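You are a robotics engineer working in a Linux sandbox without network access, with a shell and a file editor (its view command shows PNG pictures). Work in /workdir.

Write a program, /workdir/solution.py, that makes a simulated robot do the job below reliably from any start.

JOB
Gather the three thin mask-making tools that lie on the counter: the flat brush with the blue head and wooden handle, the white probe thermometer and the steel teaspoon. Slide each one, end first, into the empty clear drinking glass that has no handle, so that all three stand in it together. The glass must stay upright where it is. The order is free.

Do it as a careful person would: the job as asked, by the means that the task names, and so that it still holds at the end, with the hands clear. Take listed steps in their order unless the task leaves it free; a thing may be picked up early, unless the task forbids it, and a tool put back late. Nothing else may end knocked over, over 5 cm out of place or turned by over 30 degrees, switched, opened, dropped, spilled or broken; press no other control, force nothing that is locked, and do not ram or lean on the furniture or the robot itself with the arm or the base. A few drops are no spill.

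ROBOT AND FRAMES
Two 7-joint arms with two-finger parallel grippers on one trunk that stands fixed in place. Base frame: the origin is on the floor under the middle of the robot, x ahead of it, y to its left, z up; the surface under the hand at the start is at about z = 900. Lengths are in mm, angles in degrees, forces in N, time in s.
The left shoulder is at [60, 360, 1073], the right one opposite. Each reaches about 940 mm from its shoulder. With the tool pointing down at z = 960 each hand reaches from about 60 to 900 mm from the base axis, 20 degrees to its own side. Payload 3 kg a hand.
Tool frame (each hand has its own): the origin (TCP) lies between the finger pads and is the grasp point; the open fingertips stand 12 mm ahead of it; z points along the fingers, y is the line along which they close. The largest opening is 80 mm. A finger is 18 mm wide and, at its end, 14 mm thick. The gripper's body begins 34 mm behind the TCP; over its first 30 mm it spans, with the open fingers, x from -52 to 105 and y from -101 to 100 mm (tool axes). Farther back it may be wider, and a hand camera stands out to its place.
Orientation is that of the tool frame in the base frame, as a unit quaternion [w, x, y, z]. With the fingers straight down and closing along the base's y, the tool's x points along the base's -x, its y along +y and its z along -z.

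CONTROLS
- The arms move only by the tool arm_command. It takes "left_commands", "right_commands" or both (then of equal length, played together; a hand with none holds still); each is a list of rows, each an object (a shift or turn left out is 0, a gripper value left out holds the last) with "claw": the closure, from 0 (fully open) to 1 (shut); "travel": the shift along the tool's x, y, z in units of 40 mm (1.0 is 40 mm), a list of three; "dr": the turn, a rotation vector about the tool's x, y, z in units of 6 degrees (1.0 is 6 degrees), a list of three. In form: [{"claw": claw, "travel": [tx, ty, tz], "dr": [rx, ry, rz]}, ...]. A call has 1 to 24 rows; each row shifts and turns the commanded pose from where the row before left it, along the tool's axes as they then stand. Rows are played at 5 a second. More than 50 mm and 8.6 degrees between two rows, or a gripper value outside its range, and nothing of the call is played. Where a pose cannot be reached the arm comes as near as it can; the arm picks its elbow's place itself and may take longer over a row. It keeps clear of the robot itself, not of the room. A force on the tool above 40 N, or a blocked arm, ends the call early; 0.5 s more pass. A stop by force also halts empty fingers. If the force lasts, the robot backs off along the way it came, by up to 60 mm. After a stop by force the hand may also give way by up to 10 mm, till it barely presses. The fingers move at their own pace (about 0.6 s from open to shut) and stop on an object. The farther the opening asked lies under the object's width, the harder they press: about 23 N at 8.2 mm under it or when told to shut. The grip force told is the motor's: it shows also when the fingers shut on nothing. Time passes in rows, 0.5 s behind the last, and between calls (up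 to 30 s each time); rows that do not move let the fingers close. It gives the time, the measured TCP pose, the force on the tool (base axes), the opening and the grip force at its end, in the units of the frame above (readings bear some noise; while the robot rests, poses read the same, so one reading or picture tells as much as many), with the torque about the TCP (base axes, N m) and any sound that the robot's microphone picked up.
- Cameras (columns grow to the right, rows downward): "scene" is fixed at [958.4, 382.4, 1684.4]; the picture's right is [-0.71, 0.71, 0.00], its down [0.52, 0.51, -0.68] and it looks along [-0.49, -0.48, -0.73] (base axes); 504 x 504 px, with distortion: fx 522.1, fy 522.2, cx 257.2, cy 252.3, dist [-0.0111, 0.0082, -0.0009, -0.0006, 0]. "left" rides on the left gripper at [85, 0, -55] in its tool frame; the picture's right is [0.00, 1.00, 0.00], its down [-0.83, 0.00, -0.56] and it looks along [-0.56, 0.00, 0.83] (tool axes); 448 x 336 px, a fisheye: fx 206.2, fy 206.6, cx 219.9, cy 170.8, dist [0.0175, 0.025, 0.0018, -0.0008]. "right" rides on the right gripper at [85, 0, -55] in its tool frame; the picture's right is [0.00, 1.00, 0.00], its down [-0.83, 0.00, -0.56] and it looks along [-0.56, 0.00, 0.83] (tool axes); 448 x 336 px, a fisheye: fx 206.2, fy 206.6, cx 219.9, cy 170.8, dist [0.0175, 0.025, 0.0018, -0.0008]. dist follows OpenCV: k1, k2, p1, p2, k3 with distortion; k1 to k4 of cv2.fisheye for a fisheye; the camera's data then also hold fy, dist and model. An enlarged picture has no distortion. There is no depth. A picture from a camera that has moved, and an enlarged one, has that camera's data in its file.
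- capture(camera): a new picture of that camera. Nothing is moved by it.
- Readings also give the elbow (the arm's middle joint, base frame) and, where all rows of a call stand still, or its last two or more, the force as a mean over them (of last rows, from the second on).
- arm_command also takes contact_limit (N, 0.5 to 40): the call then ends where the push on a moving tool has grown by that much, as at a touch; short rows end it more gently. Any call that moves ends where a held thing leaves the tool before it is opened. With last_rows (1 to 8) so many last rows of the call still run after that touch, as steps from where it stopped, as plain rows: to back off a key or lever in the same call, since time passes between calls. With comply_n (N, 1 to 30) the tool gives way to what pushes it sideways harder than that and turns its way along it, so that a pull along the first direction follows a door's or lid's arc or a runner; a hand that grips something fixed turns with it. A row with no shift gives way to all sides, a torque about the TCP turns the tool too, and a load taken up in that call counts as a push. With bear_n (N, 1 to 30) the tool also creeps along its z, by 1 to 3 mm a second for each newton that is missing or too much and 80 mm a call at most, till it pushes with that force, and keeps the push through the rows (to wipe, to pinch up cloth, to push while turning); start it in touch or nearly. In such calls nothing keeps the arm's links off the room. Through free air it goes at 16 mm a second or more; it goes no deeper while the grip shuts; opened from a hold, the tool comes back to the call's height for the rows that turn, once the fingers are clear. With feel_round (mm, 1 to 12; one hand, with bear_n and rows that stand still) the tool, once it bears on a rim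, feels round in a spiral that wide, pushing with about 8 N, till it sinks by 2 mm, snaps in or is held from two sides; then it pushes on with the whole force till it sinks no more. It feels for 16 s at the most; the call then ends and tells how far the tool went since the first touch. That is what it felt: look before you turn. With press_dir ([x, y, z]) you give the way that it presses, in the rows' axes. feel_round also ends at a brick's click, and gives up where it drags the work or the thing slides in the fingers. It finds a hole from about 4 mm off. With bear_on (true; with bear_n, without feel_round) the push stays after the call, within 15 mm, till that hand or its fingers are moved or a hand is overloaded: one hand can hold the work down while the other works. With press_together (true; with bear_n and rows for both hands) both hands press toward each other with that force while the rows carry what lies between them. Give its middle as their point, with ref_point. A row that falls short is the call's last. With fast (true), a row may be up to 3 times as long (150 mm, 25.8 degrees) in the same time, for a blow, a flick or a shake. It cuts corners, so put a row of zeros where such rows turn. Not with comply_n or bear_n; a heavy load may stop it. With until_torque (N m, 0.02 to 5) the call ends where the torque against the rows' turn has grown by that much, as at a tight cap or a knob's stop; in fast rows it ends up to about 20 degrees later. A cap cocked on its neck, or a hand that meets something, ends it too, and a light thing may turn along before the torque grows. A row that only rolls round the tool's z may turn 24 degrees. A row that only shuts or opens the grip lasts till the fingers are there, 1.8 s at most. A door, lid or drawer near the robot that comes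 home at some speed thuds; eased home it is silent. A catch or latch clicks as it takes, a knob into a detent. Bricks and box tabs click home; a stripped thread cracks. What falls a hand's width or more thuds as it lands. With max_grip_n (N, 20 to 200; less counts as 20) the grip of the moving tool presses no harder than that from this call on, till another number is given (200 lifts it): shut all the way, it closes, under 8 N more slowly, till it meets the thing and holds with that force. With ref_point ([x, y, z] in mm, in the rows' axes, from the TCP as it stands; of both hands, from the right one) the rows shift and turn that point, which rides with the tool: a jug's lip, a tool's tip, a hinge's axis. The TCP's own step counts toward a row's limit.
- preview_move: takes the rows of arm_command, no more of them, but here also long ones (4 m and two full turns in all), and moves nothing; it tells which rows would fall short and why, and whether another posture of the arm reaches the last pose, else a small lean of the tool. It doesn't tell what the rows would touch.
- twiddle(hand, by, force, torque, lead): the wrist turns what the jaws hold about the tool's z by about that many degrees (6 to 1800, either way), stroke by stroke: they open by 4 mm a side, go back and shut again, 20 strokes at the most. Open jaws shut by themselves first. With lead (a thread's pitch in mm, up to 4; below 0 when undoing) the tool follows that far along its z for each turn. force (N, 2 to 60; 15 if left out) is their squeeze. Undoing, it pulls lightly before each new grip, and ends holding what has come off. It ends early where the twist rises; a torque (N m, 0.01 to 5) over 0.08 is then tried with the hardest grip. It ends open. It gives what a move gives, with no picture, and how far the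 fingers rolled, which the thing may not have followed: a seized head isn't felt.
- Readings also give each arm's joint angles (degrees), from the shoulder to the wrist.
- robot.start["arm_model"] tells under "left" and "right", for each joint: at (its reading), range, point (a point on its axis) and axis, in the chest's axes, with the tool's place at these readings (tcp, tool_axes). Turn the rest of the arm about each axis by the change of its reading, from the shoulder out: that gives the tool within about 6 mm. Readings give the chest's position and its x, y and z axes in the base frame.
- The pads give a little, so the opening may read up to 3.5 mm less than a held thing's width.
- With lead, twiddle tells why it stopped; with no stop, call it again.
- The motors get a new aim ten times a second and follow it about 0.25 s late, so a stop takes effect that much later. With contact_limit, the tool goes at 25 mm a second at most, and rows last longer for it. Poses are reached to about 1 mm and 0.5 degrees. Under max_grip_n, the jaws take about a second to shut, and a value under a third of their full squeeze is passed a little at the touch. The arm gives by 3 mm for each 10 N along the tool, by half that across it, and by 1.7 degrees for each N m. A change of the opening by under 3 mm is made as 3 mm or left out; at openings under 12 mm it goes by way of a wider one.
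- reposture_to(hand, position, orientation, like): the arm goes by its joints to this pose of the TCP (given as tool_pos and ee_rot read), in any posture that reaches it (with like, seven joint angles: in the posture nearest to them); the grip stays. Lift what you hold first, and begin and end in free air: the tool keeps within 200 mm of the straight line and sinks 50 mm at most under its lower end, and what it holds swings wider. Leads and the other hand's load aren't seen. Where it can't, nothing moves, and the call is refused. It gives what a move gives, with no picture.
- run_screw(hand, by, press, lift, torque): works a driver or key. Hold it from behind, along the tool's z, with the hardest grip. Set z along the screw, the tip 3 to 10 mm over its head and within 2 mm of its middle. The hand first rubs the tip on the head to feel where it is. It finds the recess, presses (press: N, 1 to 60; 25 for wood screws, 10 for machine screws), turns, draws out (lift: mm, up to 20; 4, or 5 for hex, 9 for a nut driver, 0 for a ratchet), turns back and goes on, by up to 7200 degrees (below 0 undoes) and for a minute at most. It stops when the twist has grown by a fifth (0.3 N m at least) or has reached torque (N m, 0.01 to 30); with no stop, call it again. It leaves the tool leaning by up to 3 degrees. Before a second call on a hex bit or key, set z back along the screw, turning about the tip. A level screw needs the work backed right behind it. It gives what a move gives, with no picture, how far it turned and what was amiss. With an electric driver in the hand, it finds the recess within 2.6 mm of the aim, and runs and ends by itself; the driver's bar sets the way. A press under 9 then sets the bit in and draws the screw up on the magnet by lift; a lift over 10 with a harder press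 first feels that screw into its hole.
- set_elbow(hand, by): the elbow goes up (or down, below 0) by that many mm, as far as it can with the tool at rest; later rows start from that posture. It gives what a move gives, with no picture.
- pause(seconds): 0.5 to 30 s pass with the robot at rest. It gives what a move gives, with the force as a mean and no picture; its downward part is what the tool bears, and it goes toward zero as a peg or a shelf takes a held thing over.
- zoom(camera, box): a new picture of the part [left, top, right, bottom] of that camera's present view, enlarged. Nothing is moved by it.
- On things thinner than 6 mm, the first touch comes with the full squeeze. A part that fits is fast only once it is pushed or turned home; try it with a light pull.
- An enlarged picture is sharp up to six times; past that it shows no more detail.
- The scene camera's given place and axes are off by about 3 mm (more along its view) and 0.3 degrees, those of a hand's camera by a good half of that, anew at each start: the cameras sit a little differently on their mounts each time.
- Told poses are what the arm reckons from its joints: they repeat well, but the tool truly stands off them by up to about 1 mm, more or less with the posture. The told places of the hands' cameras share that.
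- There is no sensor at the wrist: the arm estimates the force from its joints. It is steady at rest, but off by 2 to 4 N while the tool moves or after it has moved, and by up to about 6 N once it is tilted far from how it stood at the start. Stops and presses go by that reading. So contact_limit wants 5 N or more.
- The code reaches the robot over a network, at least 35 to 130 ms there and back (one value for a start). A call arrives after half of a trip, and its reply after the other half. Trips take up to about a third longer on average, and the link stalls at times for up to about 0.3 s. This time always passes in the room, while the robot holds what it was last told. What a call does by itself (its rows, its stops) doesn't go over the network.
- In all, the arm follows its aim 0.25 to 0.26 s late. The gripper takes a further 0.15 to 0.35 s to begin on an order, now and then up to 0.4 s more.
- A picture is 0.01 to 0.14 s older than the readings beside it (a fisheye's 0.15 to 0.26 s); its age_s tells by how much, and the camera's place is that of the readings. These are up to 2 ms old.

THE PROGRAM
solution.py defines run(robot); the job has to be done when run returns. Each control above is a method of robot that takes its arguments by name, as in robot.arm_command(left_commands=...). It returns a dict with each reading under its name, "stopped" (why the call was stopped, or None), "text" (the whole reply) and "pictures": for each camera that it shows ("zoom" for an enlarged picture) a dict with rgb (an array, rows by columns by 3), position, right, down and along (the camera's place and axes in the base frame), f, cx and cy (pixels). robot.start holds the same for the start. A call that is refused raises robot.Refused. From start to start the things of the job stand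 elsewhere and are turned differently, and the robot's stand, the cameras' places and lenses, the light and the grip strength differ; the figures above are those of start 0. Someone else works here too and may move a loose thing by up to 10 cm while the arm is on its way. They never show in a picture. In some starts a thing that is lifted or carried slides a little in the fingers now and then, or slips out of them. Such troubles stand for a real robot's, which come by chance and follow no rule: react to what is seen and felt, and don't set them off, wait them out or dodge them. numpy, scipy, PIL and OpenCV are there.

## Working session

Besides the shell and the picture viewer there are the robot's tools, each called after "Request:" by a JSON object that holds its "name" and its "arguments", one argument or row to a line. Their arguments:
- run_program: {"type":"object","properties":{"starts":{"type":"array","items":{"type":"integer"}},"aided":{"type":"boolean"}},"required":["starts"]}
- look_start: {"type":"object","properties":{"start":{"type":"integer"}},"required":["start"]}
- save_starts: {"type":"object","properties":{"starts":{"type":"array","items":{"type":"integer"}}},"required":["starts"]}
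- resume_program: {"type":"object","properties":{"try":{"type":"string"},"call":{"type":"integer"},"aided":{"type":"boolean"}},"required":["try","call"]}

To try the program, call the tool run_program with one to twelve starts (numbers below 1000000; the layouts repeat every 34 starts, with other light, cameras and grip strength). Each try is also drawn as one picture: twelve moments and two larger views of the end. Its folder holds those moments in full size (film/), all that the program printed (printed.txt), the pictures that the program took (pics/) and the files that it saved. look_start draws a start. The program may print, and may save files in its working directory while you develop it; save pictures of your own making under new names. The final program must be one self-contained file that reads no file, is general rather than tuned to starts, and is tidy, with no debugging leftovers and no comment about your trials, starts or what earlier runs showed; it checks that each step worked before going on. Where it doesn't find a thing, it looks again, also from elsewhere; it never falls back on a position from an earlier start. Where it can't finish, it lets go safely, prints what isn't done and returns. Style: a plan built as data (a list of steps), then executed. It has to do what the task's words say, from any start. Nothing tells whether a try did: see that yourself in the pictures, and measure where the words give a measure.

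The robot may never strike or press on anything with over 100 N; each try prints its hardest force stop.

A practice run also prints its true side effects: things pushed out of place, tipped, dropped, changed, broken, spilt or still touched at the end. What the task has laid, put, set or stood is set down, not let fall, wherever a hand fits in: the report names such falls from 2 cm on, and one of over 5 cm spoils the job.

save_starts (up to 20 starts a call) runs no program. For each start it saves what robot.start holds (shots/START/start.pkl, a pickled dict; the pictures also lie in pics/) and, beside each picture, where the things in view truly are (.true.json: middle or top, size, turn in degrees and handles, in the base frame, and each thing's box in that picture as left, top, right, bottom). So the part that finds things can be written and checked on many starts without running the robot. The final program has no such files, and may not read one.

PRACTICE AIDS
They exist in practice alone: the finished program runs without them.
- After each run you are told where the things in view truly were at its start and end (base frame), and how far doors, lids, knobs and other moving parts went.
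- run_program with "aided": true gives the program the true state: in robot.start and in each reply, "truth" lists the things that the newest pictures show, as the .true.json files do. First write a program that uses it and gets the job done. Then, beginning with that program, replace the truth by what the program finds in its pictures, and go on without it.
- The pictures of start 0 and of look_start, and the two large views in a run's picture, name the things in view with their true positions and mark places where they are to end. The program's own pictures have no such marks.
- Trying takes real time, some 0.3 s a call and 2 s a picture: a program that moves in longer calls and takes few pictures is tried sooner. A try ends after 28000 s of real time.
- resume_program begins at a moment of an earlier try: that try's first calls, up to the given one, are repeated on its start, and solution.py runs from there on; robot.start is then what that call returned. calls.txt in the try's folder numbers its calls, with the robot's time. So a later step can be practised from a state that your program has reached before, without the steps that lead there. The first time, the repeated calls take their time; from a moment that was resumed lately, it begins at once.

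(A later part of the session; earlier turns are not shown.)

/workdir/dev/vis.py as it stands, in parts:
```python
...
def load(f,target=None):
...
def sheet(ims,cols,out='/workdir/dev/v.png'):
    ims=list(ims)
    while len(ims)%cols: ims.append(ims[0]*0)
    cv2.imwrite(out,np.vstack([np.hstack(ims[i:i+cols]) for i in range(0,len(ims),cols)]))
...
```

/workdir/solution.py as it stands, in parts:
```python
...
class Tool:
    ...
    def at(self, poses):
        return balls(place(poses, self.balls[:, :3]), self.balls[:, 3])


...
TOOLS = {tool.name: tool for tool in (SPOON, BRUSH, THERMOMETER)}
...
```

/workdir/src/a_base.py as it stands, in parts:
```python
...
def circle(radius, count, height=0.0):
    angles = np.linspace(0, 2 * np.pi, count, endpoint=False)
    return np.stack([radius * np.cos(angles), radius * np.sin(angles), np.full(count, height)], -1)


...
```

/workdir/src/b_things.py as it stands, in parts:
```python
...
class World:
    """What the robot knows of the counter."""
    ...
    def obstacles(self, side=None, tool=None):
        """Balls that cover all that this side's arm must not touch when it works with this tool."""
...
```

```bash
cd /workdir/dev; cat > t21.py <<'E'
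from vis import *
ims=[]
for f in sorted(glob.glob('none_*.pkl')):
    s,wv,joints,n=pickle.load(open(f,'rb')); w=World(**wv); tool=TOOLS[n]; lies=w.lying[n]
    im=np.full((300,300,3),255,np.uint8); c=lies[:3,3]; k=0.6; P=lambda p:(int(150-(p[1]-c[1])*k),int(150-(p[0]-c[0])*k))
    O=w.obstacles(tool=tool)
    for b in O[np.argsort(O[:,2])]: cv2.circle(im,P(b),max(1,int(b[3]*k)),(int(255-(b[2]-900)),int(max(0,200-(b[2]-900)*0.9)),int(min(255,(b[2]-900)*1.2))),-1 if b[3]<30 else 1)
    for b in tool.at(lies): cv2.circle(im,P(b),max(1,int(b[3]*k)),(0,0,0),-1)
    cv2.putText(im,f"{f[5:-4]} {c[:2].round()} {'flip' if lies[2,2]<0 else ''}",(3,14),0,0.42,(0,0,255),1); cv2.rectangle(im,(0,0),(299,299),(0,0,0)); ims.append(im)
sheet(ims,6)
E
python3 t21.py
```

```text
(no output)
```

View /workdir/dev/v.png

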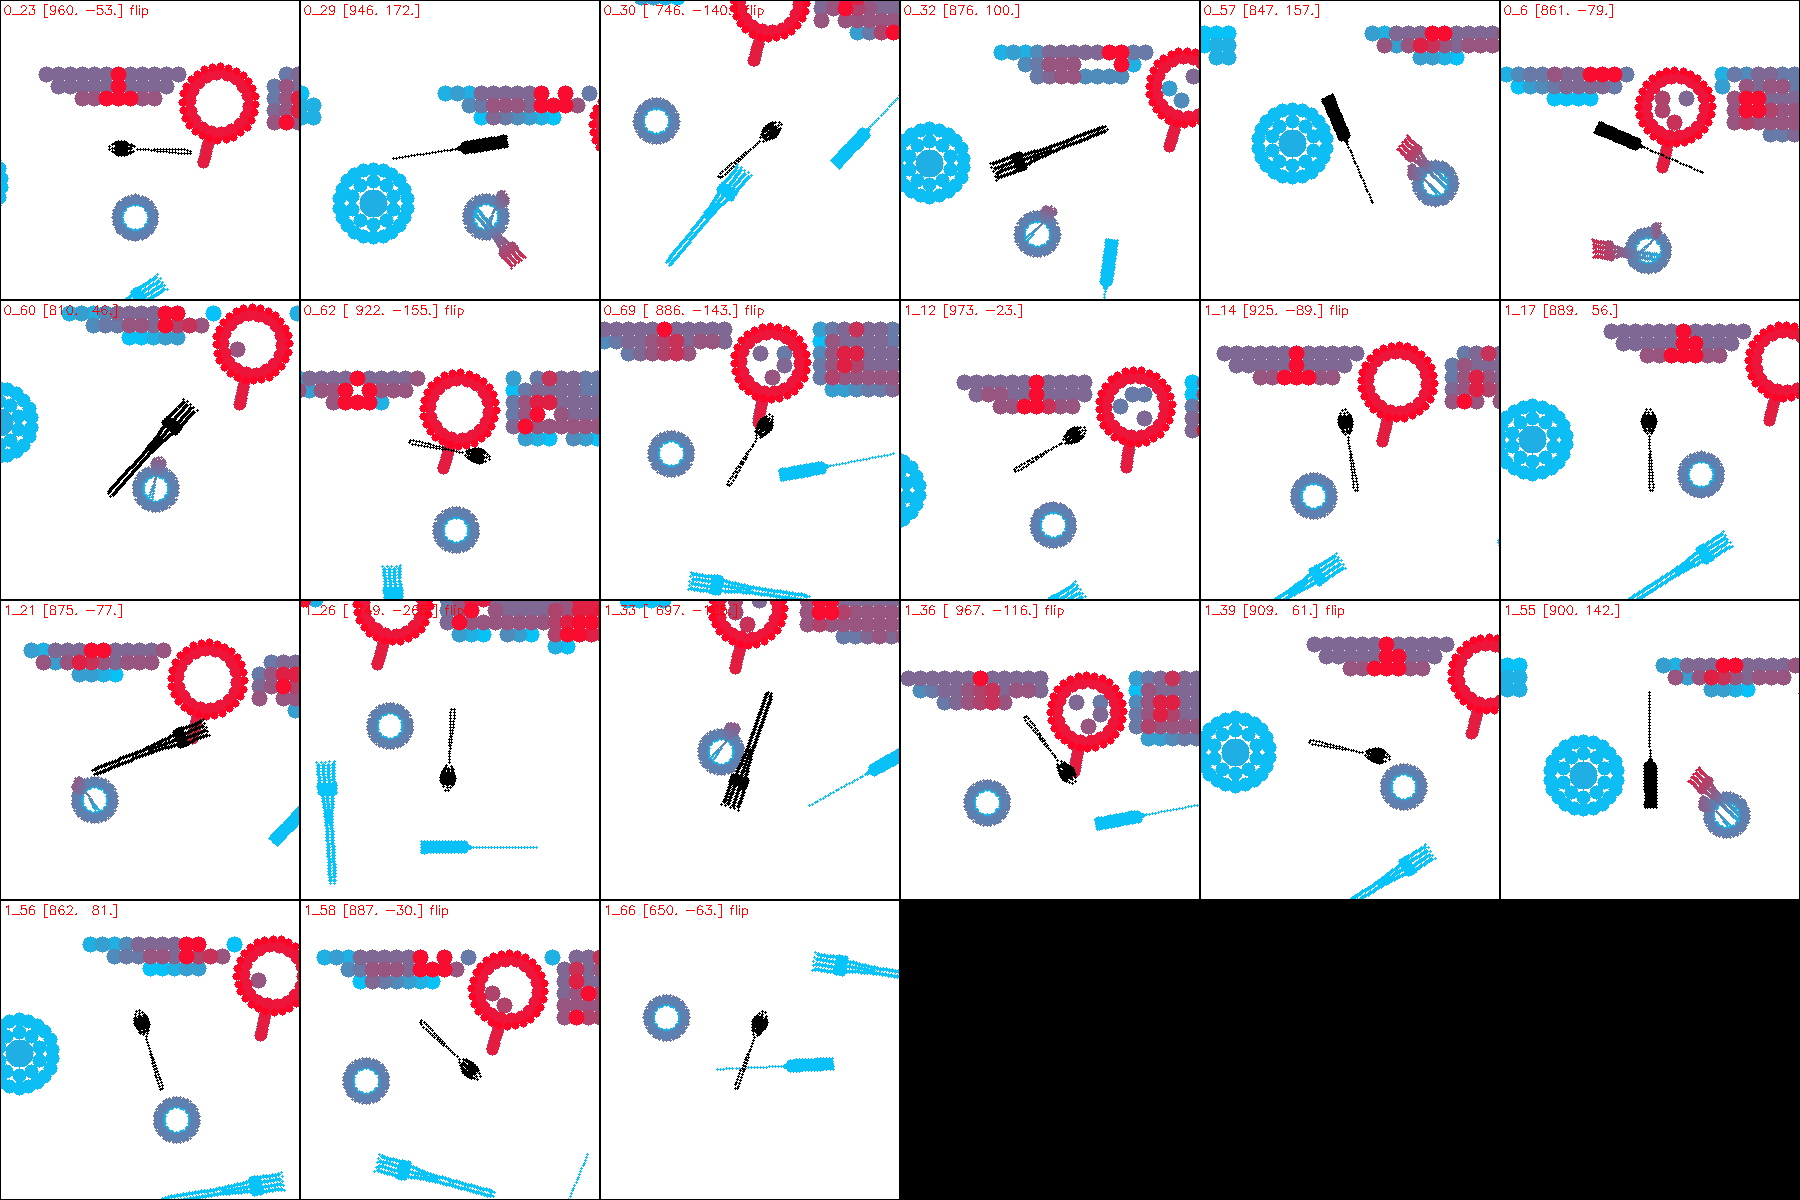

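```bash
cd /workdir; ls; wc -l src/*.py; cat src/a_base.py src/b_things.py
```

```text
dev
pics
runs
shots
solution.py
src
start0
  141 src/a_base.py
  116 src/b_things.py
  125 src/c_arm.py
   59 src/d1_camera.py
  151 src/d2_view.py
  128 src/d3_figure.py
  129 src/d4_find.py
  143 src/d5_eyes.py
  285 src/e_plan.py
   56 src/f_body.py
  296 src/g_job.py
 1629 total
"""Stand the flat brush, the probe thermometer and the teaspoon in the drinking glass.

Lengths are in mm and angles in degrees. A pose is a 4 x 4 matrix in the base frame.
"""
from collections import Counter
from contextlib import suppress
from dataclasses import dataclass, field
from itertools import product

import cv2
import numpy as np
from scipy import ndimage, optimize
from scipy.spatial import cKDTree
from scipy.spatial.transform import Rotation

TOP = 900.0
UP = np.array([0.0, 0.0, 1.0])
DOWN = np.diag([-1.0, 1.0, -1.0])
SIDES = {"left": 1, "right": -1}


class Trouble(Exception):
    """A step did not work out."""


def other(side):
    return "left" if side == "right" else "right"


# ---------------------------------------------------------------- geometry

def turn(vector):
    """Rotation matrices for rotation vectors in degrees."""
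    vector = np.asarray(vector, float)
    flat = Rotation.from_rotvec(vector.reshape(-1, 3), degrees=True).as_matrix()
    return flat.reshape(vector.shape + (3,))


def about(axis, angle):
    return turn(np.asarray(angle, float)[..., None] * np.eye(3)["xyz".index(axis)])


def turn_of(matrix):
    """Rotation vectors in degrees for rotation matrices."""
    flat = Rotation.from_matrix(matrix.reshape(-1, 3, 3)).as_rotvec(degrees=True)
    return flat.reshape(matrix.shape[:-1])


def pose(rotation=np.eye(3), position=(0, 0, 0)):
    rotation, position = np.asarray(rotation, float), np.asarray(position, float)
    out = np.zeros(np.broadcast_shapes(rotation.shape[:-2], position.shape[:-1]) + (4, 4))
    out[..., :3, :3], out[..., :3, 3], out[..., 3, 3] = rotation, position, 1
    return out


def shifted(poses, shift):
    return pose(poses[..., :3, :3], poses[..., :3, 3] + shift)


def backed(poses, distance):
    """Hand poses drawn back along their fingers."""
    return shifted(poses, -distance * poses[..., :3, 2])


def place(poses, points):
    """Points given in the poses' own axes, in the base frame."""
    return points @ np.swapaxes(poses[..., :3, :3], -1, -2) + poses[..., None, :3, 3]


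def length(vectors):
    return np.sqrt(np.einsum("...i,...i", vectors, vectors))


def unit(vectors):
    return vectors / np.maximum(length(vectors), 1e-9)[..., None]


def heading(vectors):
    return np.degrees(np.arctan2(vectors[..., 1], vectors[..., 0]))


def wrapped(angle):
    return (angle + 180) % 360 - 180


def combinations(*ranges):
    return np.array(list(product(*ranges)), float)


def within(poses, goal, distance, angle):
    off = np.linalg.inv(poses) @ goal
    return (length(off[..., :3, 3]) < distance) & (length(turn_of(off[..., :3, :3])) < angle)


def circle(radius, count, height=0.0):
    angles = np.linspace(0, 2 * np.pi, count, endpoint=False)
    return np.stack([radius * np.cos(angles), radius * np.sin(angles), np.full(count, height)], -1)


def resampled(line, step):
    """Rows at even steps along a line; its first three columns give the length."""
    line = np.asarray(line, float)
    run = np.append(0, np.cumsum(length(np.diff(line[:, :3], axis=0))))
    marks = np.linspace(0, run[-1], max(2, int(run[-1] / step) + 1))
    return np.stack([np.interp(marks, run, column) for column in line.T], -1)


def balls(points, radius):
    return np.concatenate([points, np.broadcast_to(radius, points.shape[:-1])[..., None]], -1)


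def swing_twist(rotation):
    """A hand's orientation as a swing away from pointing down, after a twist about the vertical."""
    along = rotation[..., 2]
    tilt = np.degrees(np.arccos(np.clip(-along[..., 2], -1, 1)))
    swing = unit(np.cross(along, UP)) * tilt[..., None]
    return swing, heading((turn(-swing) @ rotation @ DOWN)[..., 0])


def between(first, last, share, laps=0):
    """Poses at these shares of the way; laps adds whole turns to the twist."""
    share = np.asarray(share, float)
    (swing0, twist0), (swing1, twist1) = swing_twist(first[..., :3, :3]), swing_twist(last[..., :3, :3])
    twist = twist0[..., None] + (wrapped(twist1 - twist0) + 360 * laps)[..., None] * share

    def mix(a, b):
        return a[..., None, :] + (b - a)[..., None, :] * share[:, None]

    return pose(turn(mix(swing0, swing1)) @ about("z", twist) @ DOWN, mix(first[..., :3, 3], last[..., :3, 3]))


def refined(way, step, angle):
    """The way with poses put in between, so that no step is longer than given."""
    out = [way[:1]]
    for first, last in zip(way[:-1], way[1:]):
        span = max(length(last[:3, 3] - first[:3, 3]) / step,
                   length(turn_of(first[:3, :3].T @ last[:3, :3])) / angle)
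        count = max(1, int(np.ceil(span)))
        out.append(between(first, last, np.arange(1, count + 1) / count))
    return np.concatenate(out)


# ---------------------------------------------------------------- the things

GLASS_FLOOR, GLASS_HEIGHT, GLASS_WALL = 11.0, 92.0, 2.6
GLASS_INSIDE = (32.0, 36.4)
RIM_RADIUS, RIM_HEIGHT = 37.7, 91.0


@dataclass
class Attitude:
    """A way for a tool to lie, and how it can be pinched then."""
    holds: list         # x of a grip, the end (+1 or -1) that then goes into the glass, how much worse than the best
    shifts: list        # x of further grips, good for moving it on the counter
    rolls: tuple        # how far the hand may lean sideways when it grips
    skews: tuple = (0,)  # how far it may be turned from square across
    lie: np.ndarray = field(default_factory=pose)   # the tool's pose in axes that lie flat on the counter


@dataclass
class Tool:
    """A tool in its own axes: x along it to the working end, z up from the counter when it lies face up."""
    name: str
    sections: list      # x, half width, bottom, top
    attitudes: list

    def __post_init__(self):
        self.sections = np.array(self.sections, float)
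        self.half = self.sections[-1, 0]
        rows = []
        for x in np.linspace(2 - self.half, self.half - 2, int(self.half / 2.5)):
            width, bottom, top = self.section(x)
            radius = max(1.7, min(width, (top - bottom) / 2, self.half - abs(x)))
            spread = max(0.0, width - radius)
            across = np.linspace(-spread, spread, 1 + int(np.ceil(spread / 4.5))) if spread > 1 else [0.0]
            rows += [(x, y, (bottom + top) / 2, radius) for y in across]
        self.balls = np.array(rows)

    def section(self, x):
        return [np.interp(x, self.sections[:, 0], column) for column in self.sections[:, 1:].T]

    def spine(self, x):
        _, bottom, top = self.section(x)
        return np.stack([x, np.zeros_like(x), (bottom + top) / 2], -1)

    def tip(self, end):
        return self.spine(np.array(end * self.half))

    def width(self, x):
        """What the pads meet when they shut at x."""
        return 2 * self.section(x + np.linspace(-8, 8, 9))[0].max()

    def attitude(self, lies):
        return max(self.attitudes, key=lambda attitude: attitude.lie[2, :3] @ lies[2, :3])

    def at(self, poses):
        return balls(place(poses, self.balls[:, :3]), self.balls[:, 3])


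SPOON = Tool("teaspoon",
             [(-70, 2, 1.5, 3.5), (-66, 4.9, 1, 3.2), (-55, 4.7, 0, 2.3), (-40, 4.1, 2, 4.3), (-20, 3.2, 5.3, 7.6),
              (0, 2.4, 8.8, 11), (18, 1.8, 11.5, 14), (25, 3, 11, 13), (30, 7.5, 7, 12), (38, 12.5, 2, 12),
              (48, 14, 0, 11), (58, 12, 2, 11), (66, 7, 6, 10), (70, 2, 8, 10)],
             [Attitude([(50, -1, 0)], [-25], rolls=(0, -4, 4), skews=(0, -14, 14)),
              Attitude([(-45, 1, 0), (-57, 1, 3)], [-25], rolls=(0, -4, 4),
                       lie=pose(about("y", 4.4) @ about("x", 180), (0, 0, 15.4)))])
BRUSH = Tool("flat brush",
             [(-103, 2.5, 1, 9), (-100, 6.5, 0.5, 9.5), (-95, 8.5, 0.5, 9.5), (-10, 8.5, 0.5, 9.5), (20, 10.2, 0.5, 9.5),
              (45.5, 13, 0.5, 9.5), (46, 17.5, 0, 11), (61, 17.5, 0, 11), (62, 16.7, 1, 10), (103, 16.7, 1, 10)],
             [Attitude([(53, -1, 0), (-50, 1, 8), (-75, 1, 8)], [-20, 10], rolls=(0, -5, 5))])
THERMOMETER = Tool("probe thermometer",
                   [(-98, 9, 2, 13), (-95, 12, 0, 15), (-26, 12, 0, 15), (-23.2, 9, 2, 13), (-23, 5.5, 2, 13),
                    (-11.2, 3.5, 4, 11), (-11, 1.75, 5.7, 9.3), (98, 1.75, 5.7, 9.3)],
                   [Attitude([(-60, 1, 0), (-42, 1, 1), (-80, 1, 1), (30, -1, 12), (55, -1, 13)], [5, 80],
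                             rolls=(0, -6, 6, -11, 11))])
TOOLS = {tool.name: tool for tool in (SPOON, BRUSH, THERMOMETER)}


def glass_inside(height):
    return np.interp(height, (GLASS_FLOOR, GLASS_HEIGHT), GLASS_INSIDE)


def wall_gap(tool_balls):
    """Least distance from the glass's wall; the balls are given from the middle of its foot."""
    radius, height = np.hypot(tool_balls[..., 0], tool_balls[..., 1]), tool_balls[..., 2]
    inward = glass_inside(height) - radius
    over_rim = np.hypot(np.maximum(np.abs(inward + GLASS_WALL / 2) - GLASS_WALL / 2, 0), height - GLASS_HEIGHT)
    return (np.where(height < GLASS_HEIGHT, inward, over_rim) - tool_balls[..., 3]).min(-1)


NOTHING = np.zeros((0, 4))
GLASS_BALLS = np.concatenate([balls(circle(RIM_RADIUS, 40, RIM_HEIGHT - 1), 2.0)]
                             + [balls(circle(glass_inside(z) - 5, 14, z), 9.0) for z in (12, 30, 48, 64, 79)])
JUG_HANDLE = resampled([(64, 0, 191), (102, 0, 190), (102, 0, 117), (56, 0, 87)], 9)
JUG_BALLS = np.concatenate([balls(np.outer((25, 60, 95, 130, 165), UP), 61.0), balls(circle(61, 28, 217), 7.0),
                            balls(circle(50, 18, 198), 13.0), balls(JUG_HANDLE, 11.0)])
LID_BALLS = np.concatenate([balls(circle(57, 22, 11), 13.0), balls(circle(36, 10, 13), 13.0), [(0, 0, 27, 24)]])


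@dataclass
class World:
    """What the robot knows of the counter."""
    glass: np.ndarray = None                        # the middle of its foot
    lying: dict = field(default_factory=dict)       # tool's name: pose on the counter
    standing: dict = field(default_factory=dict)    # tool's name: pose in the glass
    clutter: np.ndarray = field(default_factory=NOTHING.copy)  # balls that cover everything else
    idle_arm: dict = field(default_factory=dict)    # working side: balls that cover the other arm
    edge: float = 0.0                               # x of the counter's front edge

    def obstacles(self, side=None, tool=None):
        """Balls that cover all that this side's arm must not touch when it works with this tool."""
        parts = [self.clutter, self.idle_arm.get(side, NOTHING)]
        parts += [TOOLS[name].at(at) for name, at in {**self.lying, **self.standing}.items() if TOOLS[name] is not tool]
        if self.glass is not None:
            parts.append(GLASS_BALLS + np.append(self.glass, 0))
        return np.concatenate(parts)
```

```bash
cd /workdir; cat src/c_arm.py src/e_plan.py
```

```text
# ---------------------------------------------------------------- the arm's model

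ELBOW, STRETCHED = 3, 28.0
CAMERA = pose(about("y", -34.4), (85, 0, -55))
FINGER_BOXES = [((-9, 0, -6), (9, 14, 12)), ((-10, 4, -20), (10, 22, -6)), ((-11, 10, -35), (11, 26, -18))]
HAND_BOXES = [((-20, -102, -125), (20, 102, -34)), ((-53, -17, -84), (-27, 17, -45)),
              ((75, -16, -84), (109, 16, -50)), ((20, -12, -98), (80, 12, -68)),
              ((-46, -90, -150), (46, 90, -108)), ((-48, -48, -265), (48, 48, -108))]
HAND_BALLS = np.array([(0, -55, -65, 70), (0, 55, -65, 70), (0, -40, -10, 35), (0, 40, -10, 35), (80, 0, -70, 40),
                       (0, 0, -140, 80), (0, 0, -220, 70)], float)
HAND_CORNERS = np.array([corner for box in HAND_BOXES for corner in product(*zip(*box))], float)


def hand_gap(hands, opening, obstacles):
    """Least distance from the hand, at each of these poses, to obstacle balls."""
    flat = hands.reshape(-1, 4, 4).astype(np.float32)
    gaps = np.full(len(flat), 99.0, np.float32)
    middles = flat[:, :3, 3] - 100 * flat[:, :3, 2]
    side = np.array([0, opening / 2, 0])
    boxes = np.array([np.array(box) + side for box in FINGER_BOXES] + HAND_BOXES, np.float32)
    for lo in range(0, len(flat), 512):
        part = slice(lo, lo + 512)
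        near = length(obstacles[:, :3].astype(np.float32) - middles[part, None]) < 225 + obstacles[:, 3]
        which, ball = np.nonzero(near)
        which += lo
        local = np.einsum("ni,nij->nj", obstacles[ball, :3].astype(np.float32) - flat[which, :3, 3], flat[which, :3, :3])
        local[:, 1] = np.abs(local[:, 1])
        least = np.full(len(local), 999, np.float32)
        for low, high in boxes:
            least = np.minimum(least, length(np.maximum(np.maximum(low - local, local - high), 0)))
        np.minimum.at(gaps, which, least - obstacles[ball, 3].astype(np.float32))
    return gaps.reshape(hands.shape[:-2])


def hand_height(hands):
    """How far the hand's body is above the counter."""
    return (hands[..., 2, :3] @ HAND_CORNERS.T).min(-1) + hands[..., 2, 3] - TOP


def ball_gap(these, those):
    """Least distance between each set of balls in these and the balls in those."""
    flat = these.reshape((-1,) + these.shape[-2:]).astype(np.float32)
    gaps = np.full(len(flat), 99.0)
    if len(flat) == 0:
        return gaps.reshape(these.shape[:-2])
    reach = those[:, 3:] + flat[..., 3].max() + 60
    near = (those[:, :3] > flat[..., :3].min((0, 1)) - reach) & (those[:, :3] < flat[..., :3].max((0, 1)) + reach)
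    those = those[near.all(1)]
    for radius in np.unique(np.ceil(those[:, 3])):
        tree = cKDTree(those[np.ceil(those[:, 3]) == radius, :3])
        apart = tree.query(flat[..., :3], distance_upper_bound=radius + flat[..., 3].max() + 60)[0]
        gaps = np.minimum(gaps, (apart - flat[..., 3]).min(1) - radius)
    return gaps.reshape(these.shape[:-2])


class ArmModel:
    """The joints of one arm, worked out for many postures at once."""

    def __init__(self, start, side):
        model = start["arm_model"][side]
        chest = pose(np.array(start["chest axes"]).T, start["chest position"])
        self.rest = np.array(model["at"], float)
        self.low, self.high = np.array(model["range"], float).T
        self.low[ELBOW] = STRETCHED
        self.points = place(chest, np.array(model["point"], float))
        self.axes = unit(np.array(model["axis"], float) @ chest[:3, :3].T)
        self.hand = chest @ pose(np.array(model["tool_axes"]).T, model["tcp"])
        self.cross = np.swapaxes(np.cross(self.axes[:, None], np.eye(3)), 1, 2)
        self.shoulder = self.points[0]

    def forward(self, joints):
        """The hand's poses, and the places and axes of the joints."""
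        angles = np.radians(joints - self.rest)[..., None, None]
        turns = np.eye(3) + np.sin(angles) * self.cross + (1 - np.cos(angles)) * (self.cross @ self.cross)
        rotation, point = np.eye(3), self.points[0]
        points, axes = np.empty((2,) + joints.shape + (3,))
        for i, following in enumerate([*self.points[1:], self.hand[:3, 3]]):
            rotation = rotation @ turns[..., i, :, :]
            points[..., i, :], axes[..., i, :] = point, rotation @ self.axes[i]
            point = point + rotation @ (following - self.points[i])
        return pose(rotation @ self.hand[:3, :3], point), points, axes

    def follow(self, joints, ways):
        """Joint angles along each way, and by how much each way is missed at the worst."""
        joints = np.broadcast_to(joints, (len(ways), 7)).copy()
        track, miss = [], np.zeros(len(ways))
        for goal in np.swapaxes(ways, 0, 1):
            for attempt in range(3):
                hand, points, axes = self.forward(joints)
                twist = np.cross(np.swapaxes(hand[:, :3, :3], 1, 2), np.swapaxes(goal[:, :3, :3], 1, 2)).sum(1) / 2
                error = np.concatenate([goal[:, :3, 3] - hand[:, :3, 3], 250 * twist], 1)
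                jacobian = np.concatenate([np.cross(axes, hand[:, None, :3, 3] - points), 250 * axes], 2)
                square = np.swapaxes(jacobian, 1, 2) @ jacobian + 100 * np.eye(6)
                change = np.degrees(jacobian @ np.linalg.solve(square, error[..., None]))[..., 0]
                joints = np.clip(joints + np.clip(change, -25, 25), self.low, self.high)
            miss = np.maximum(miss, length(error))
            track.append(joints)
        return np.stack(track, 1), miss

    def slack(self, joints):
        """How far the joints are from their ends."""
        return np.minimum(joints - self.low, self.high - joints).min(-1)

    def reach(self, ways):
        """Like follow, but setting out for each way from an easy posture that faces it."""
        ends = ways[:, -1]
        facing = heading(ends[:, :3, 3] - 150 * ends[:, :3, 2] - self.shoulder)
        joints = np.tile([0.0, 10, 0, 100, 0, 70, (self.low[6] + self.high[6]) / 2], (len(ways), 1))
        joints[:, 0] = facing * np.sign(self.axes[0, 2])
        lead_in = between(self.forward(joints)[0], ways[:, 0], np.arange(1, 9) / 8)
        return self.follow(self.follow(joints, lead_in)[0][:, -1], ways)

    def links(self, joints):
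        """Balls that cover the arm from the elbow to the wrist."""
        points = self.forward(joints)[1]
        shares = np.linspace(0, 1, 6)[:, None]
        centres = points[..., [ELBOW], :] * (1 - shares) + points[..., [ELBOW + 1], :] * shares
        return balls(centres, np.array([90.0, 75, 70, 75, 80, 90]))

    def cover(self, joints):
        """Balls that cover the arm and its hand."""
        hand = self.forward(joints)[0]
        return np.concatenate([self.links(joints), balls(place(hand, HAND_BALLS[:, :3]), HAND_BALLS[:, 3])])


# ---------------------------------------------------------------- planning grips and ways

HOVER, LIFT, STANDOFF = 70.0, 45.0, 30.0
FINGER_ROOM = 9.0
TIP_CLEARANCE = 1.5
UNFIT = 1e6


def shortfall(value, least, ample, weight):
    """A cost that sets in under an ample value and rules out anything under the least."""
    return np.where(value < least, UNFIT, weight * np.clip((ample - value) / (ample - least), 0, 1) ** 2)


@dataclass
class Grip:
    side: str
    tool: Tool
    attitude: Attitude  # how the tool lay
    x: float            # where along the tool
    end: int            # the end that goes into the glass
    hand: np.ndarray    # the hand's pose in the tool's axes
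    cost: float

    @property
    def kind(self):
        return self.tool.name, self.side, self.x

    @property
    def width(self):
        return self.tool.width(self.x)

    @property
    def opening(self):
        return self.width + 2 * FINGER_ROOM

    @property
    def load(self):
        """The tool's balls in the hand's axes."""
        return self.tool.at(np.linalg.inv(self.hand))


def grips_of(tool, attitude, side, holds):
    """The ways to pinch a lying tool: camera ahead or behind, fingers upright or slanted toward the leading end."""
    slants = [(1, slant) for slant in (-12, 0, 10, 20, 30)] + [(-1, slant) for slant in (-12, 0, 10, 20)]
    for (x, end, cost), (camera, slant), roll, skew in product(holds, slants, attitude.rolls, attitude.skews):
        rotation = about("z", skew) @ about("x", roll) @ about("y", -end * slant) @ about("z", 180 * (camera * end > 0)) @ DOWN
        tips = np.array(list(product((-9, 9), np.array([-1, 1]) * (tool.width(x) / 2 + FINGER_ROOM + 14), [12])))
        height = TIP_CLEARANCE - (tips @ rotation.T)[:, 2].min()
        middle = place(attitude.lie, tool.spine(np.array([x])))[0]
        hand = pose(rotation, middle + rotation[:, 2] * (height - middle[2]) / rotation[2, 2])
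        yield Grip(side, tool, attitude, x, end, np.linalg.inv(attitude.lie) @ hand,
                   cost + abs(slant) / 12 + abs(roll) / 2 + abs(skew) / 2)


def varied(grips, count):
    """The best of these grips, where each counts for less the more of its sort come before it."""
    before, ranks = Counter(), []
    for grip in grips:
        sort = grip.side, grip.end, grip.hand[0, 0] > 0
        ranks.append(grip.cost + 0.4 * before[sort])
        before[sort] += 1
    return [grips[i] for i in np.argsort(ranks)[:count]]


def stands_of(tool, end):
    """Poses of a tool with this end on the glass's floor, leaning toward +x, and how much lean each lacks."""
    leans, feet = np.arange(0, 40, 2.0), np.arange(0, 30, 1.5)
    found = []
    for spin, aside in product(range(0, 360, 30), (-14, -7, 0, 7, 14)):
        rotation = about("y", leans) @ about("z", spin) @ about("y", 90 * end)
        poses = pose(rotation[:, None], np.stack([-feet, np.full_like(feet, aside), 0 * feet], -1) - (rotation @ tool.tip(end))[:, None])
        cover = tool.at(poses)
        lift = GLASS_FLOOR - (cover[..., 2] - cover[..., 3]).min(-1)
        poses[..., 2, 3] += lift
        cover[..., 2] += lift[..., None]
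        fits = wall_gap(cover) >= 3
        most = np.nonzero(fits.any(1))[0].max(initial=-1)
        found += [(poses[i, np.nonzero(fits[i])[0][-1]], leans[i]) for i in (most, most - 3, most - 7) if i >= 0 and fits[i].any()]
    leans = np.array([lean for _, lean in found])
    return np.array([at for at, _ in found]), leans.max() - leans


def slides_to(tool, end, stands):
    """Ways of a tool from over the glass's mouth down to these stands, from the middle of the glass's foot."""
    tip = place(stands, tool.tip(end)[None])[:, 0]
    axis = -end * stands[:, :3, 0]
    lean = np.degrees(np.arccos(np.clip(axis[:, 2], -1, 1)))
    rotation = turn(unit(np.cross(axis, UP)) * np.minimum(lean, 7)[:, None]) @ stands[:, :3, :3]
    near = tip * [0.8, 0.8, 1] + 10 * UP
    over = tip - unit(axis * [1, 1, 0]) * np.einsum("ni,ni->n", tip, unit(axis * [1, 1, 0]))[:, None]
    over = (over + 12 * axis) * [0.8, 0.8, 0] + (GLASS_HEIGHT + 22) * UP
    tips = over[:, None] + np.linspace(0, 1, 8)[:, None] * (near - over)[:, None]
    down = pose(rotation[:, None], tips - (rotation @ tool.tip(end))[:, None])
    return np.concatenate([down, stands[:, None]], 1)


class Planner:
    """Chooses grips, stands and ways that keep clear of everything known and of the joints' ends."""

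    def __init__(self, start, world):
        self.arms = {side: ArmModel(start, side) for side in SIDES}
        self.world = world
        self.stands = {}
        self.joints = {}            # side: the arm's joint angles as they stand
        self.barred = []            # tools and stands that they could not be slid down to
        self.failures = Counter()   # kind of grip: how often it has come to nothing

    def arm_cost(self, side, followed, obstacles, least_slack=5):
        joints, miss = followed
        arm = self.arms[side]
        links = arm.links(joints[:, ::2])
        gap = np.minimum(ball_gap(links, obstacles), (links[..., 2] - links[..., 3]).min(-1) - TOP).min(-1)
        return (shortfall(arm.slack(joints).min(1), least_slack, 30, 8) + shortfall(gap, 5, 40, 4) + UNFIT * (miss > 1))

    def pick_costs(self, grips, lies):
        """What it costs to come down on a tool that lies so with each grip; all are of one hand."""
        obstacles = self.world.obstacles(grips[0].side, grips[0].tool)
        hands = lies @ np.array([grip.hand for grip in grips])
        ways = np.stack([backed(hands, distance) for distance in (HOVER, HOVER / 2, 0)], 1)
        gaps = np.array([hand_gap(way, grip.opening, obstacles).min() for way, grip in zip(ways, grips)])
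        return (shortfall(gaps, 6, 25, 10) + shortfall(hand_height(hands), 12, 20, 1)
                + self.arm_cost(grips[0].side, self.arms[grips[0].side].reach(ways), obstacles))

    def picks(self, tool, lies, holds):
        """The grips that can take a tool that lies so, the best first."""
        grips = []
        for side in SIDES:
            options = list(grips_of(tool, tool.attitude(lies), side, holds))
            for grip, cost in zip(options, self.pick_costs(options, lies)):
                grip.cost += cost + 3 * self.failures[grip.kind] + max(0, -SIDES[side] * lies[1, 3] - 100) / 40
            grips += [grip for grip in options if grip.cost < UNFIT]
        return sorted(grips, key=lambda grip: grip.cost)

    def slides(self, tool, end):
        """Ways of a tool into the glass that pass what is in it and round it, with their costs."""
        if (tool.name, end) not in self.stands:
            stands, lacking = stands_of(tool, end)
            ways = slides_to(tool, end, stands)
            costs = lacking / 3 + shortfall(wall_gap(tool.at(ways[:, :-1])).min(1), 4, 10, 3)
            self.stands[tool.name, end] = ways[costs < UNFIT], costs[costs < UNFIT]
        ways, costs = self.stands[tool.name, end]
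        headings = np.arange(0, 360, 15.0)
        ways = (pose(about("z", headings), self.world.glass)[:, None, None] @ ways).reshape(-1, *ways.shape[1:])
        costs = np.tile(costs, len(headings))
        final = tool.at(ways[:, -1])
        costs = costs + shortfall(ball_gap(final, self.world.clutter), 8, 30, 6)
        costs = costs + self.hindrance(tool, place(ways[:, -1], tool.tip(-end)[None])[:, 0])
        for failed, stand in self.barred:
            if failed is tool:
                costs = costs + shortfall(length(final[..., :3] - tool.at(stand)[:, :3]).mean(-1), 5, 30, 12)
        if self.world.standing:
            inmates = np.concatenate([TOOLS[name].at(at) for name, at in self.world.standing.items()])
            gap = ball_gap(final, inmates)
            for step in range(ways.shape[1] - 1):
                hopeful = gap > -1
                gap[hopeful] = np.minimum(gap[hopeful], ball_gap(tool.at(ways[hopeful, step]), inmates))
            costs = costs + shortfall(gap, -1, 12, 25)
        return ways[costs < UNFIT], costs[costs < UNFIT]

    def hindrance(self, tool, tops):
        """How much a standing tool's top would be in the way of fetching the others."""
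        cost = np.zeros(len(tops))
        outward = tops - self.world.glass
        stature = np.clip((outward[:, 2] - 110) / 50, 0, 1)
        for name, lies in self.world.lying.items():
            if name != tool.name:
                cost += shortfall(length((tops - lies[:3, 3])[:, :2]), 0, 200, 12)
                shoulder = min((arm.shoulder for arm in self.arms.values()), key=lambda point: length(point - lies[:3, 3]))
                cost += 4 * np.maximum(0, np.cos(np.radians(heading(outward) - heading(shoulder - self.world.glass))))
        return cost * stature

    def insertions(self, grip, slides, limit=120):
        """Those of these slides that the hand can make with this grip, with their costs, the best first."""
        ways, costs = slides
        hands = ways[:, -1] @ grip.hand
        arm, obstacles = self.arms[grip.side], self.world.obstacles(grip.side, grip.tool)
        tilt = np.degrees(np.arccos(np.clip(-hands[:, 2, 2], -1, 1)))
        wrist = hands[:, :3, 3] - 217 * hands[:, :3, 2] - arm.shoulder
        costs = (costs + shortfall(-tilt, -95, -45, 8) + shortfall(-length(wrist), -800, -680, 6)
                 + shortfall(hand_height(hands), 15, 40, 4))
        order = np.argsort(costs)[:12 * limit]
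        order = order[costs[order] < UNFIT]
        costs = costs[order] + shortfall(hand_gap(hands[order], grip.opening, obstacles), 6, 25, 10)
        best = np.argsort(costs)[:limit]
        best = best[costs[best] < UNFIT]
        if len(best) == 0:
            return []
        ways, costs = ways[order[best]] @ grip.hand, costs[best]
        away = np.stack([backed(ways[:, -1], distance) for distance in (20, 45)], 1)
        gap = np.minimum(hand_gap(ways[:, :-1:2], grip.width, obstacles).min(1), hand_gap(away, grip.opening, obstacles).min(1))
        costs = costs + shortfall(gap, 6, 20, 4)
        costs = costs + self.arm_cost(grip.side, arm.reach(np.concatenate([ways[:, ::4], away[:, 1:]], 1)), obstacles)
        return [(costs[i], ways[i] @ np.linalg.inv(grip.hand)) for i in np.argsort(costs) if costs[i] < UNFIT]

    def has_way(self, grip, lies, slides=()):
        """Whether the hand can get to the tool from where it is, and from there to one of these slides, if any are given."""
        arm, joints = self.arms[grip.side], self.joints[grip.side]
        obstacles, hand = self.world.obstacles(grip.side, grip.tool), lies @ grip.hand
        way = self.transit(grip.side, joints, arm.forward(joints)[0], backed(hand, HOVER), grip.opening, obstacles)
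        if way is None or not slides:
            return way is not None
        lifted = shifted(hand, LIFT * UP)
        joints = arm.follow(joints, np.concatenate([way, [lifted]])[None])[0][0, -1]
        return any(self.transit(grip.side, joints, lifted, shifted(slide[0] @ grip.hand, STANDOFF * UP), grip.width,
                                obstacles, grip.load) is not None for slide in slides)

    def best_grip(self, tool, lies):
        """The grip that takes a tool best from where it lies into the glass, with the whole cost in it; or None."""
        grips, options = self.picks(tool, lies, tool.attitude(lies).holds), []
        slides = {end: self.slides(tool, end) for end in {grip.end for grip in grips}}
        for grip in varied(grips, 32):
            insertions = self.insertions(grip, slides[grip.end])
            if insertions:
                grip.cost += insertions[0][0]
                options.append((grip, [slide for _, slide in insertions[:12:4]]))
        options.sort(key=lambda option: option[0].cost)
        return next((grip for grip, ways in options[:12] if self.has_way(grip, lies, ways)), None)

    def shifting_grip(self, tool, lies):
        """The best grip for moving a tool to another place on the counter, or None."""
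        attitude = tool.attitude(lies)
        holds = attitude.holds + [(x, end, 6 + abs(x) / 10) for x in attitude.shifts for end in (1, -1)]
        grips = varied(self.picks(tool, lies, holds), 12)
        return next((grip for grip in grips if self.has_way(grip, lies) and self.rests(grip)), None)

    def rests(self, grip):
        """Free places on the counter where the held tool can be laid: the best one for each way that it may point."""
        arm, obstacles = self.arms[grip.side], self.world.obstacles(grip.side, grip.tool)
        spots = np.array(list(product(self.world.edge + np.arange(60, 270, 40), np.arange(-450, 451, 50), [TOP])), float)
        found = []
        for yaw in range(0, 360, 30):
            places = pose(about("z", yaw), spots) @ grip.attitude.lie
            cover, apart = grip.tool.at(places), length(spots - self.world.glass)
            costs = (shortfall(ball_gap(cover, obstacles), 30, 59, 6) + shortfall(apart, 150, 260, 12)
                     + shortfall(cover[..., 0].min(-1) - self.world.edge, 20, 70, 6)
                     + shortfall(hand_gap(places @ grip.hand, grip.opening, obstacles), 15, 50, 6)
                     + (apart + length(spots - arm.shoulder)) / 60)
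            order = np.argsort(costs)[:12]
            ways = np.stack([shifted(places[order] @ grip.hand, height * UP) for height in (HOVER, 0)], 1)
            costs = costs[order] + self.arm_cost(grip.side, arm.reach(ways), obstacles)
            found.append((costs.min(), places[order[costs.argmin()]]))
        return sorted((rest for rest in found if rest[0] < UNFIT), key=lambda rest: rest[0])

    def best_rests(self, grip):
        """Places to lay the held tool, those first from which it goes best into the glass."""
        def whole_cost(rest):
            again = self.best_grip(grip.tool, rest[1])
            return rest[0] + (again.cost if again else UNFIT)

        return [lies for _, lies in sorted(self.rests(grip)[:6], key=whole_cost)]

    def transit(self, side, joints, first, last, opening, obstacles, load=None):
        """The best way through free air between two poses of a hand, or None."""
        arm = self.arms[side]
        inward = unit((arm.shoulder - (first[:3, 3] + last[:3, 3]) / 2) * [1, 1, 0])
        ways, costs = [], []
        for rise, pull, lap in product((0, 50, 110, 180), (0, -70, 90, 200), (0, -1, 1)):
            level = max(first[2, 3], last[2, 3]) + rise
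            begin = shifted(first, UP * min(level - first[2, 3], 1.5 * rise))
            end = shifted(last, UP * min(level - last[2, 3], rise))
            shares = np.arange(1, 25) / 24
            across = shifted(between(begin, end, shares, lap), np.sin(np.pi * shares)[:, None] * pull * inward)
            short = np.arange(1, 5) / 4
            ways.append(np.concatenate([between(first, begin, short), across, between(end, last, short)]))
            costs.append(rise / 40 + abs(pull) / 60 + 3 * abs(lap))
        ways, costs = np.array(ways), np.array(costs)
        ends = np.array([first, last])

        def clear(gaps, gaps_at_ends, ample):
            """Clearance is asked for as soon as the hand is away from the ends of its way."""
            away = length(ways[:, :, None, :3, 3] - ends[:, :3, 3]).clip(0, 90) / 90
            wanted = (np.minimum(gaps_at_ends, ample) * (1 - away) + ample * away).min(-1)
            return shortfall((gaps - wanted).min(1), -0.65 * ample, 0, 10) + UNFIT * (gaps.min(1) < min(3, gaps_at_ends.min() - 1))

        costs += clear(hand_gap(ways, opening, obstacles), hand_gap(ends, opening, obstacles), 40)
        costs += clear(hand_height(ways), hand_height(ends), 60)
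        if load is not None:
            carried, at_ends = (balls(place(hands, load[:, :3]), load[:, 3]) for hands in (ways, ends))
            costs += clear(ball_gap(carried, obstacles), ball_gap(at_ends, obstacles), 30)
            costs += clear(carried[..., 2].min(-1) - TOP, at_ends[..., 2].min(-1) - TOP, 40)
            costs += np.clip(self.world.edge + 80 - carried[..., 0].mean(-1), 0, None).mean(1) / 5
        costs += self.arm_cost(side, arm.follow(joints, ways), obstacles, min(2, arm.slack(joints) - 1))
        return ways[costs.argmin()] if costs.min() < UNFIT else None
```

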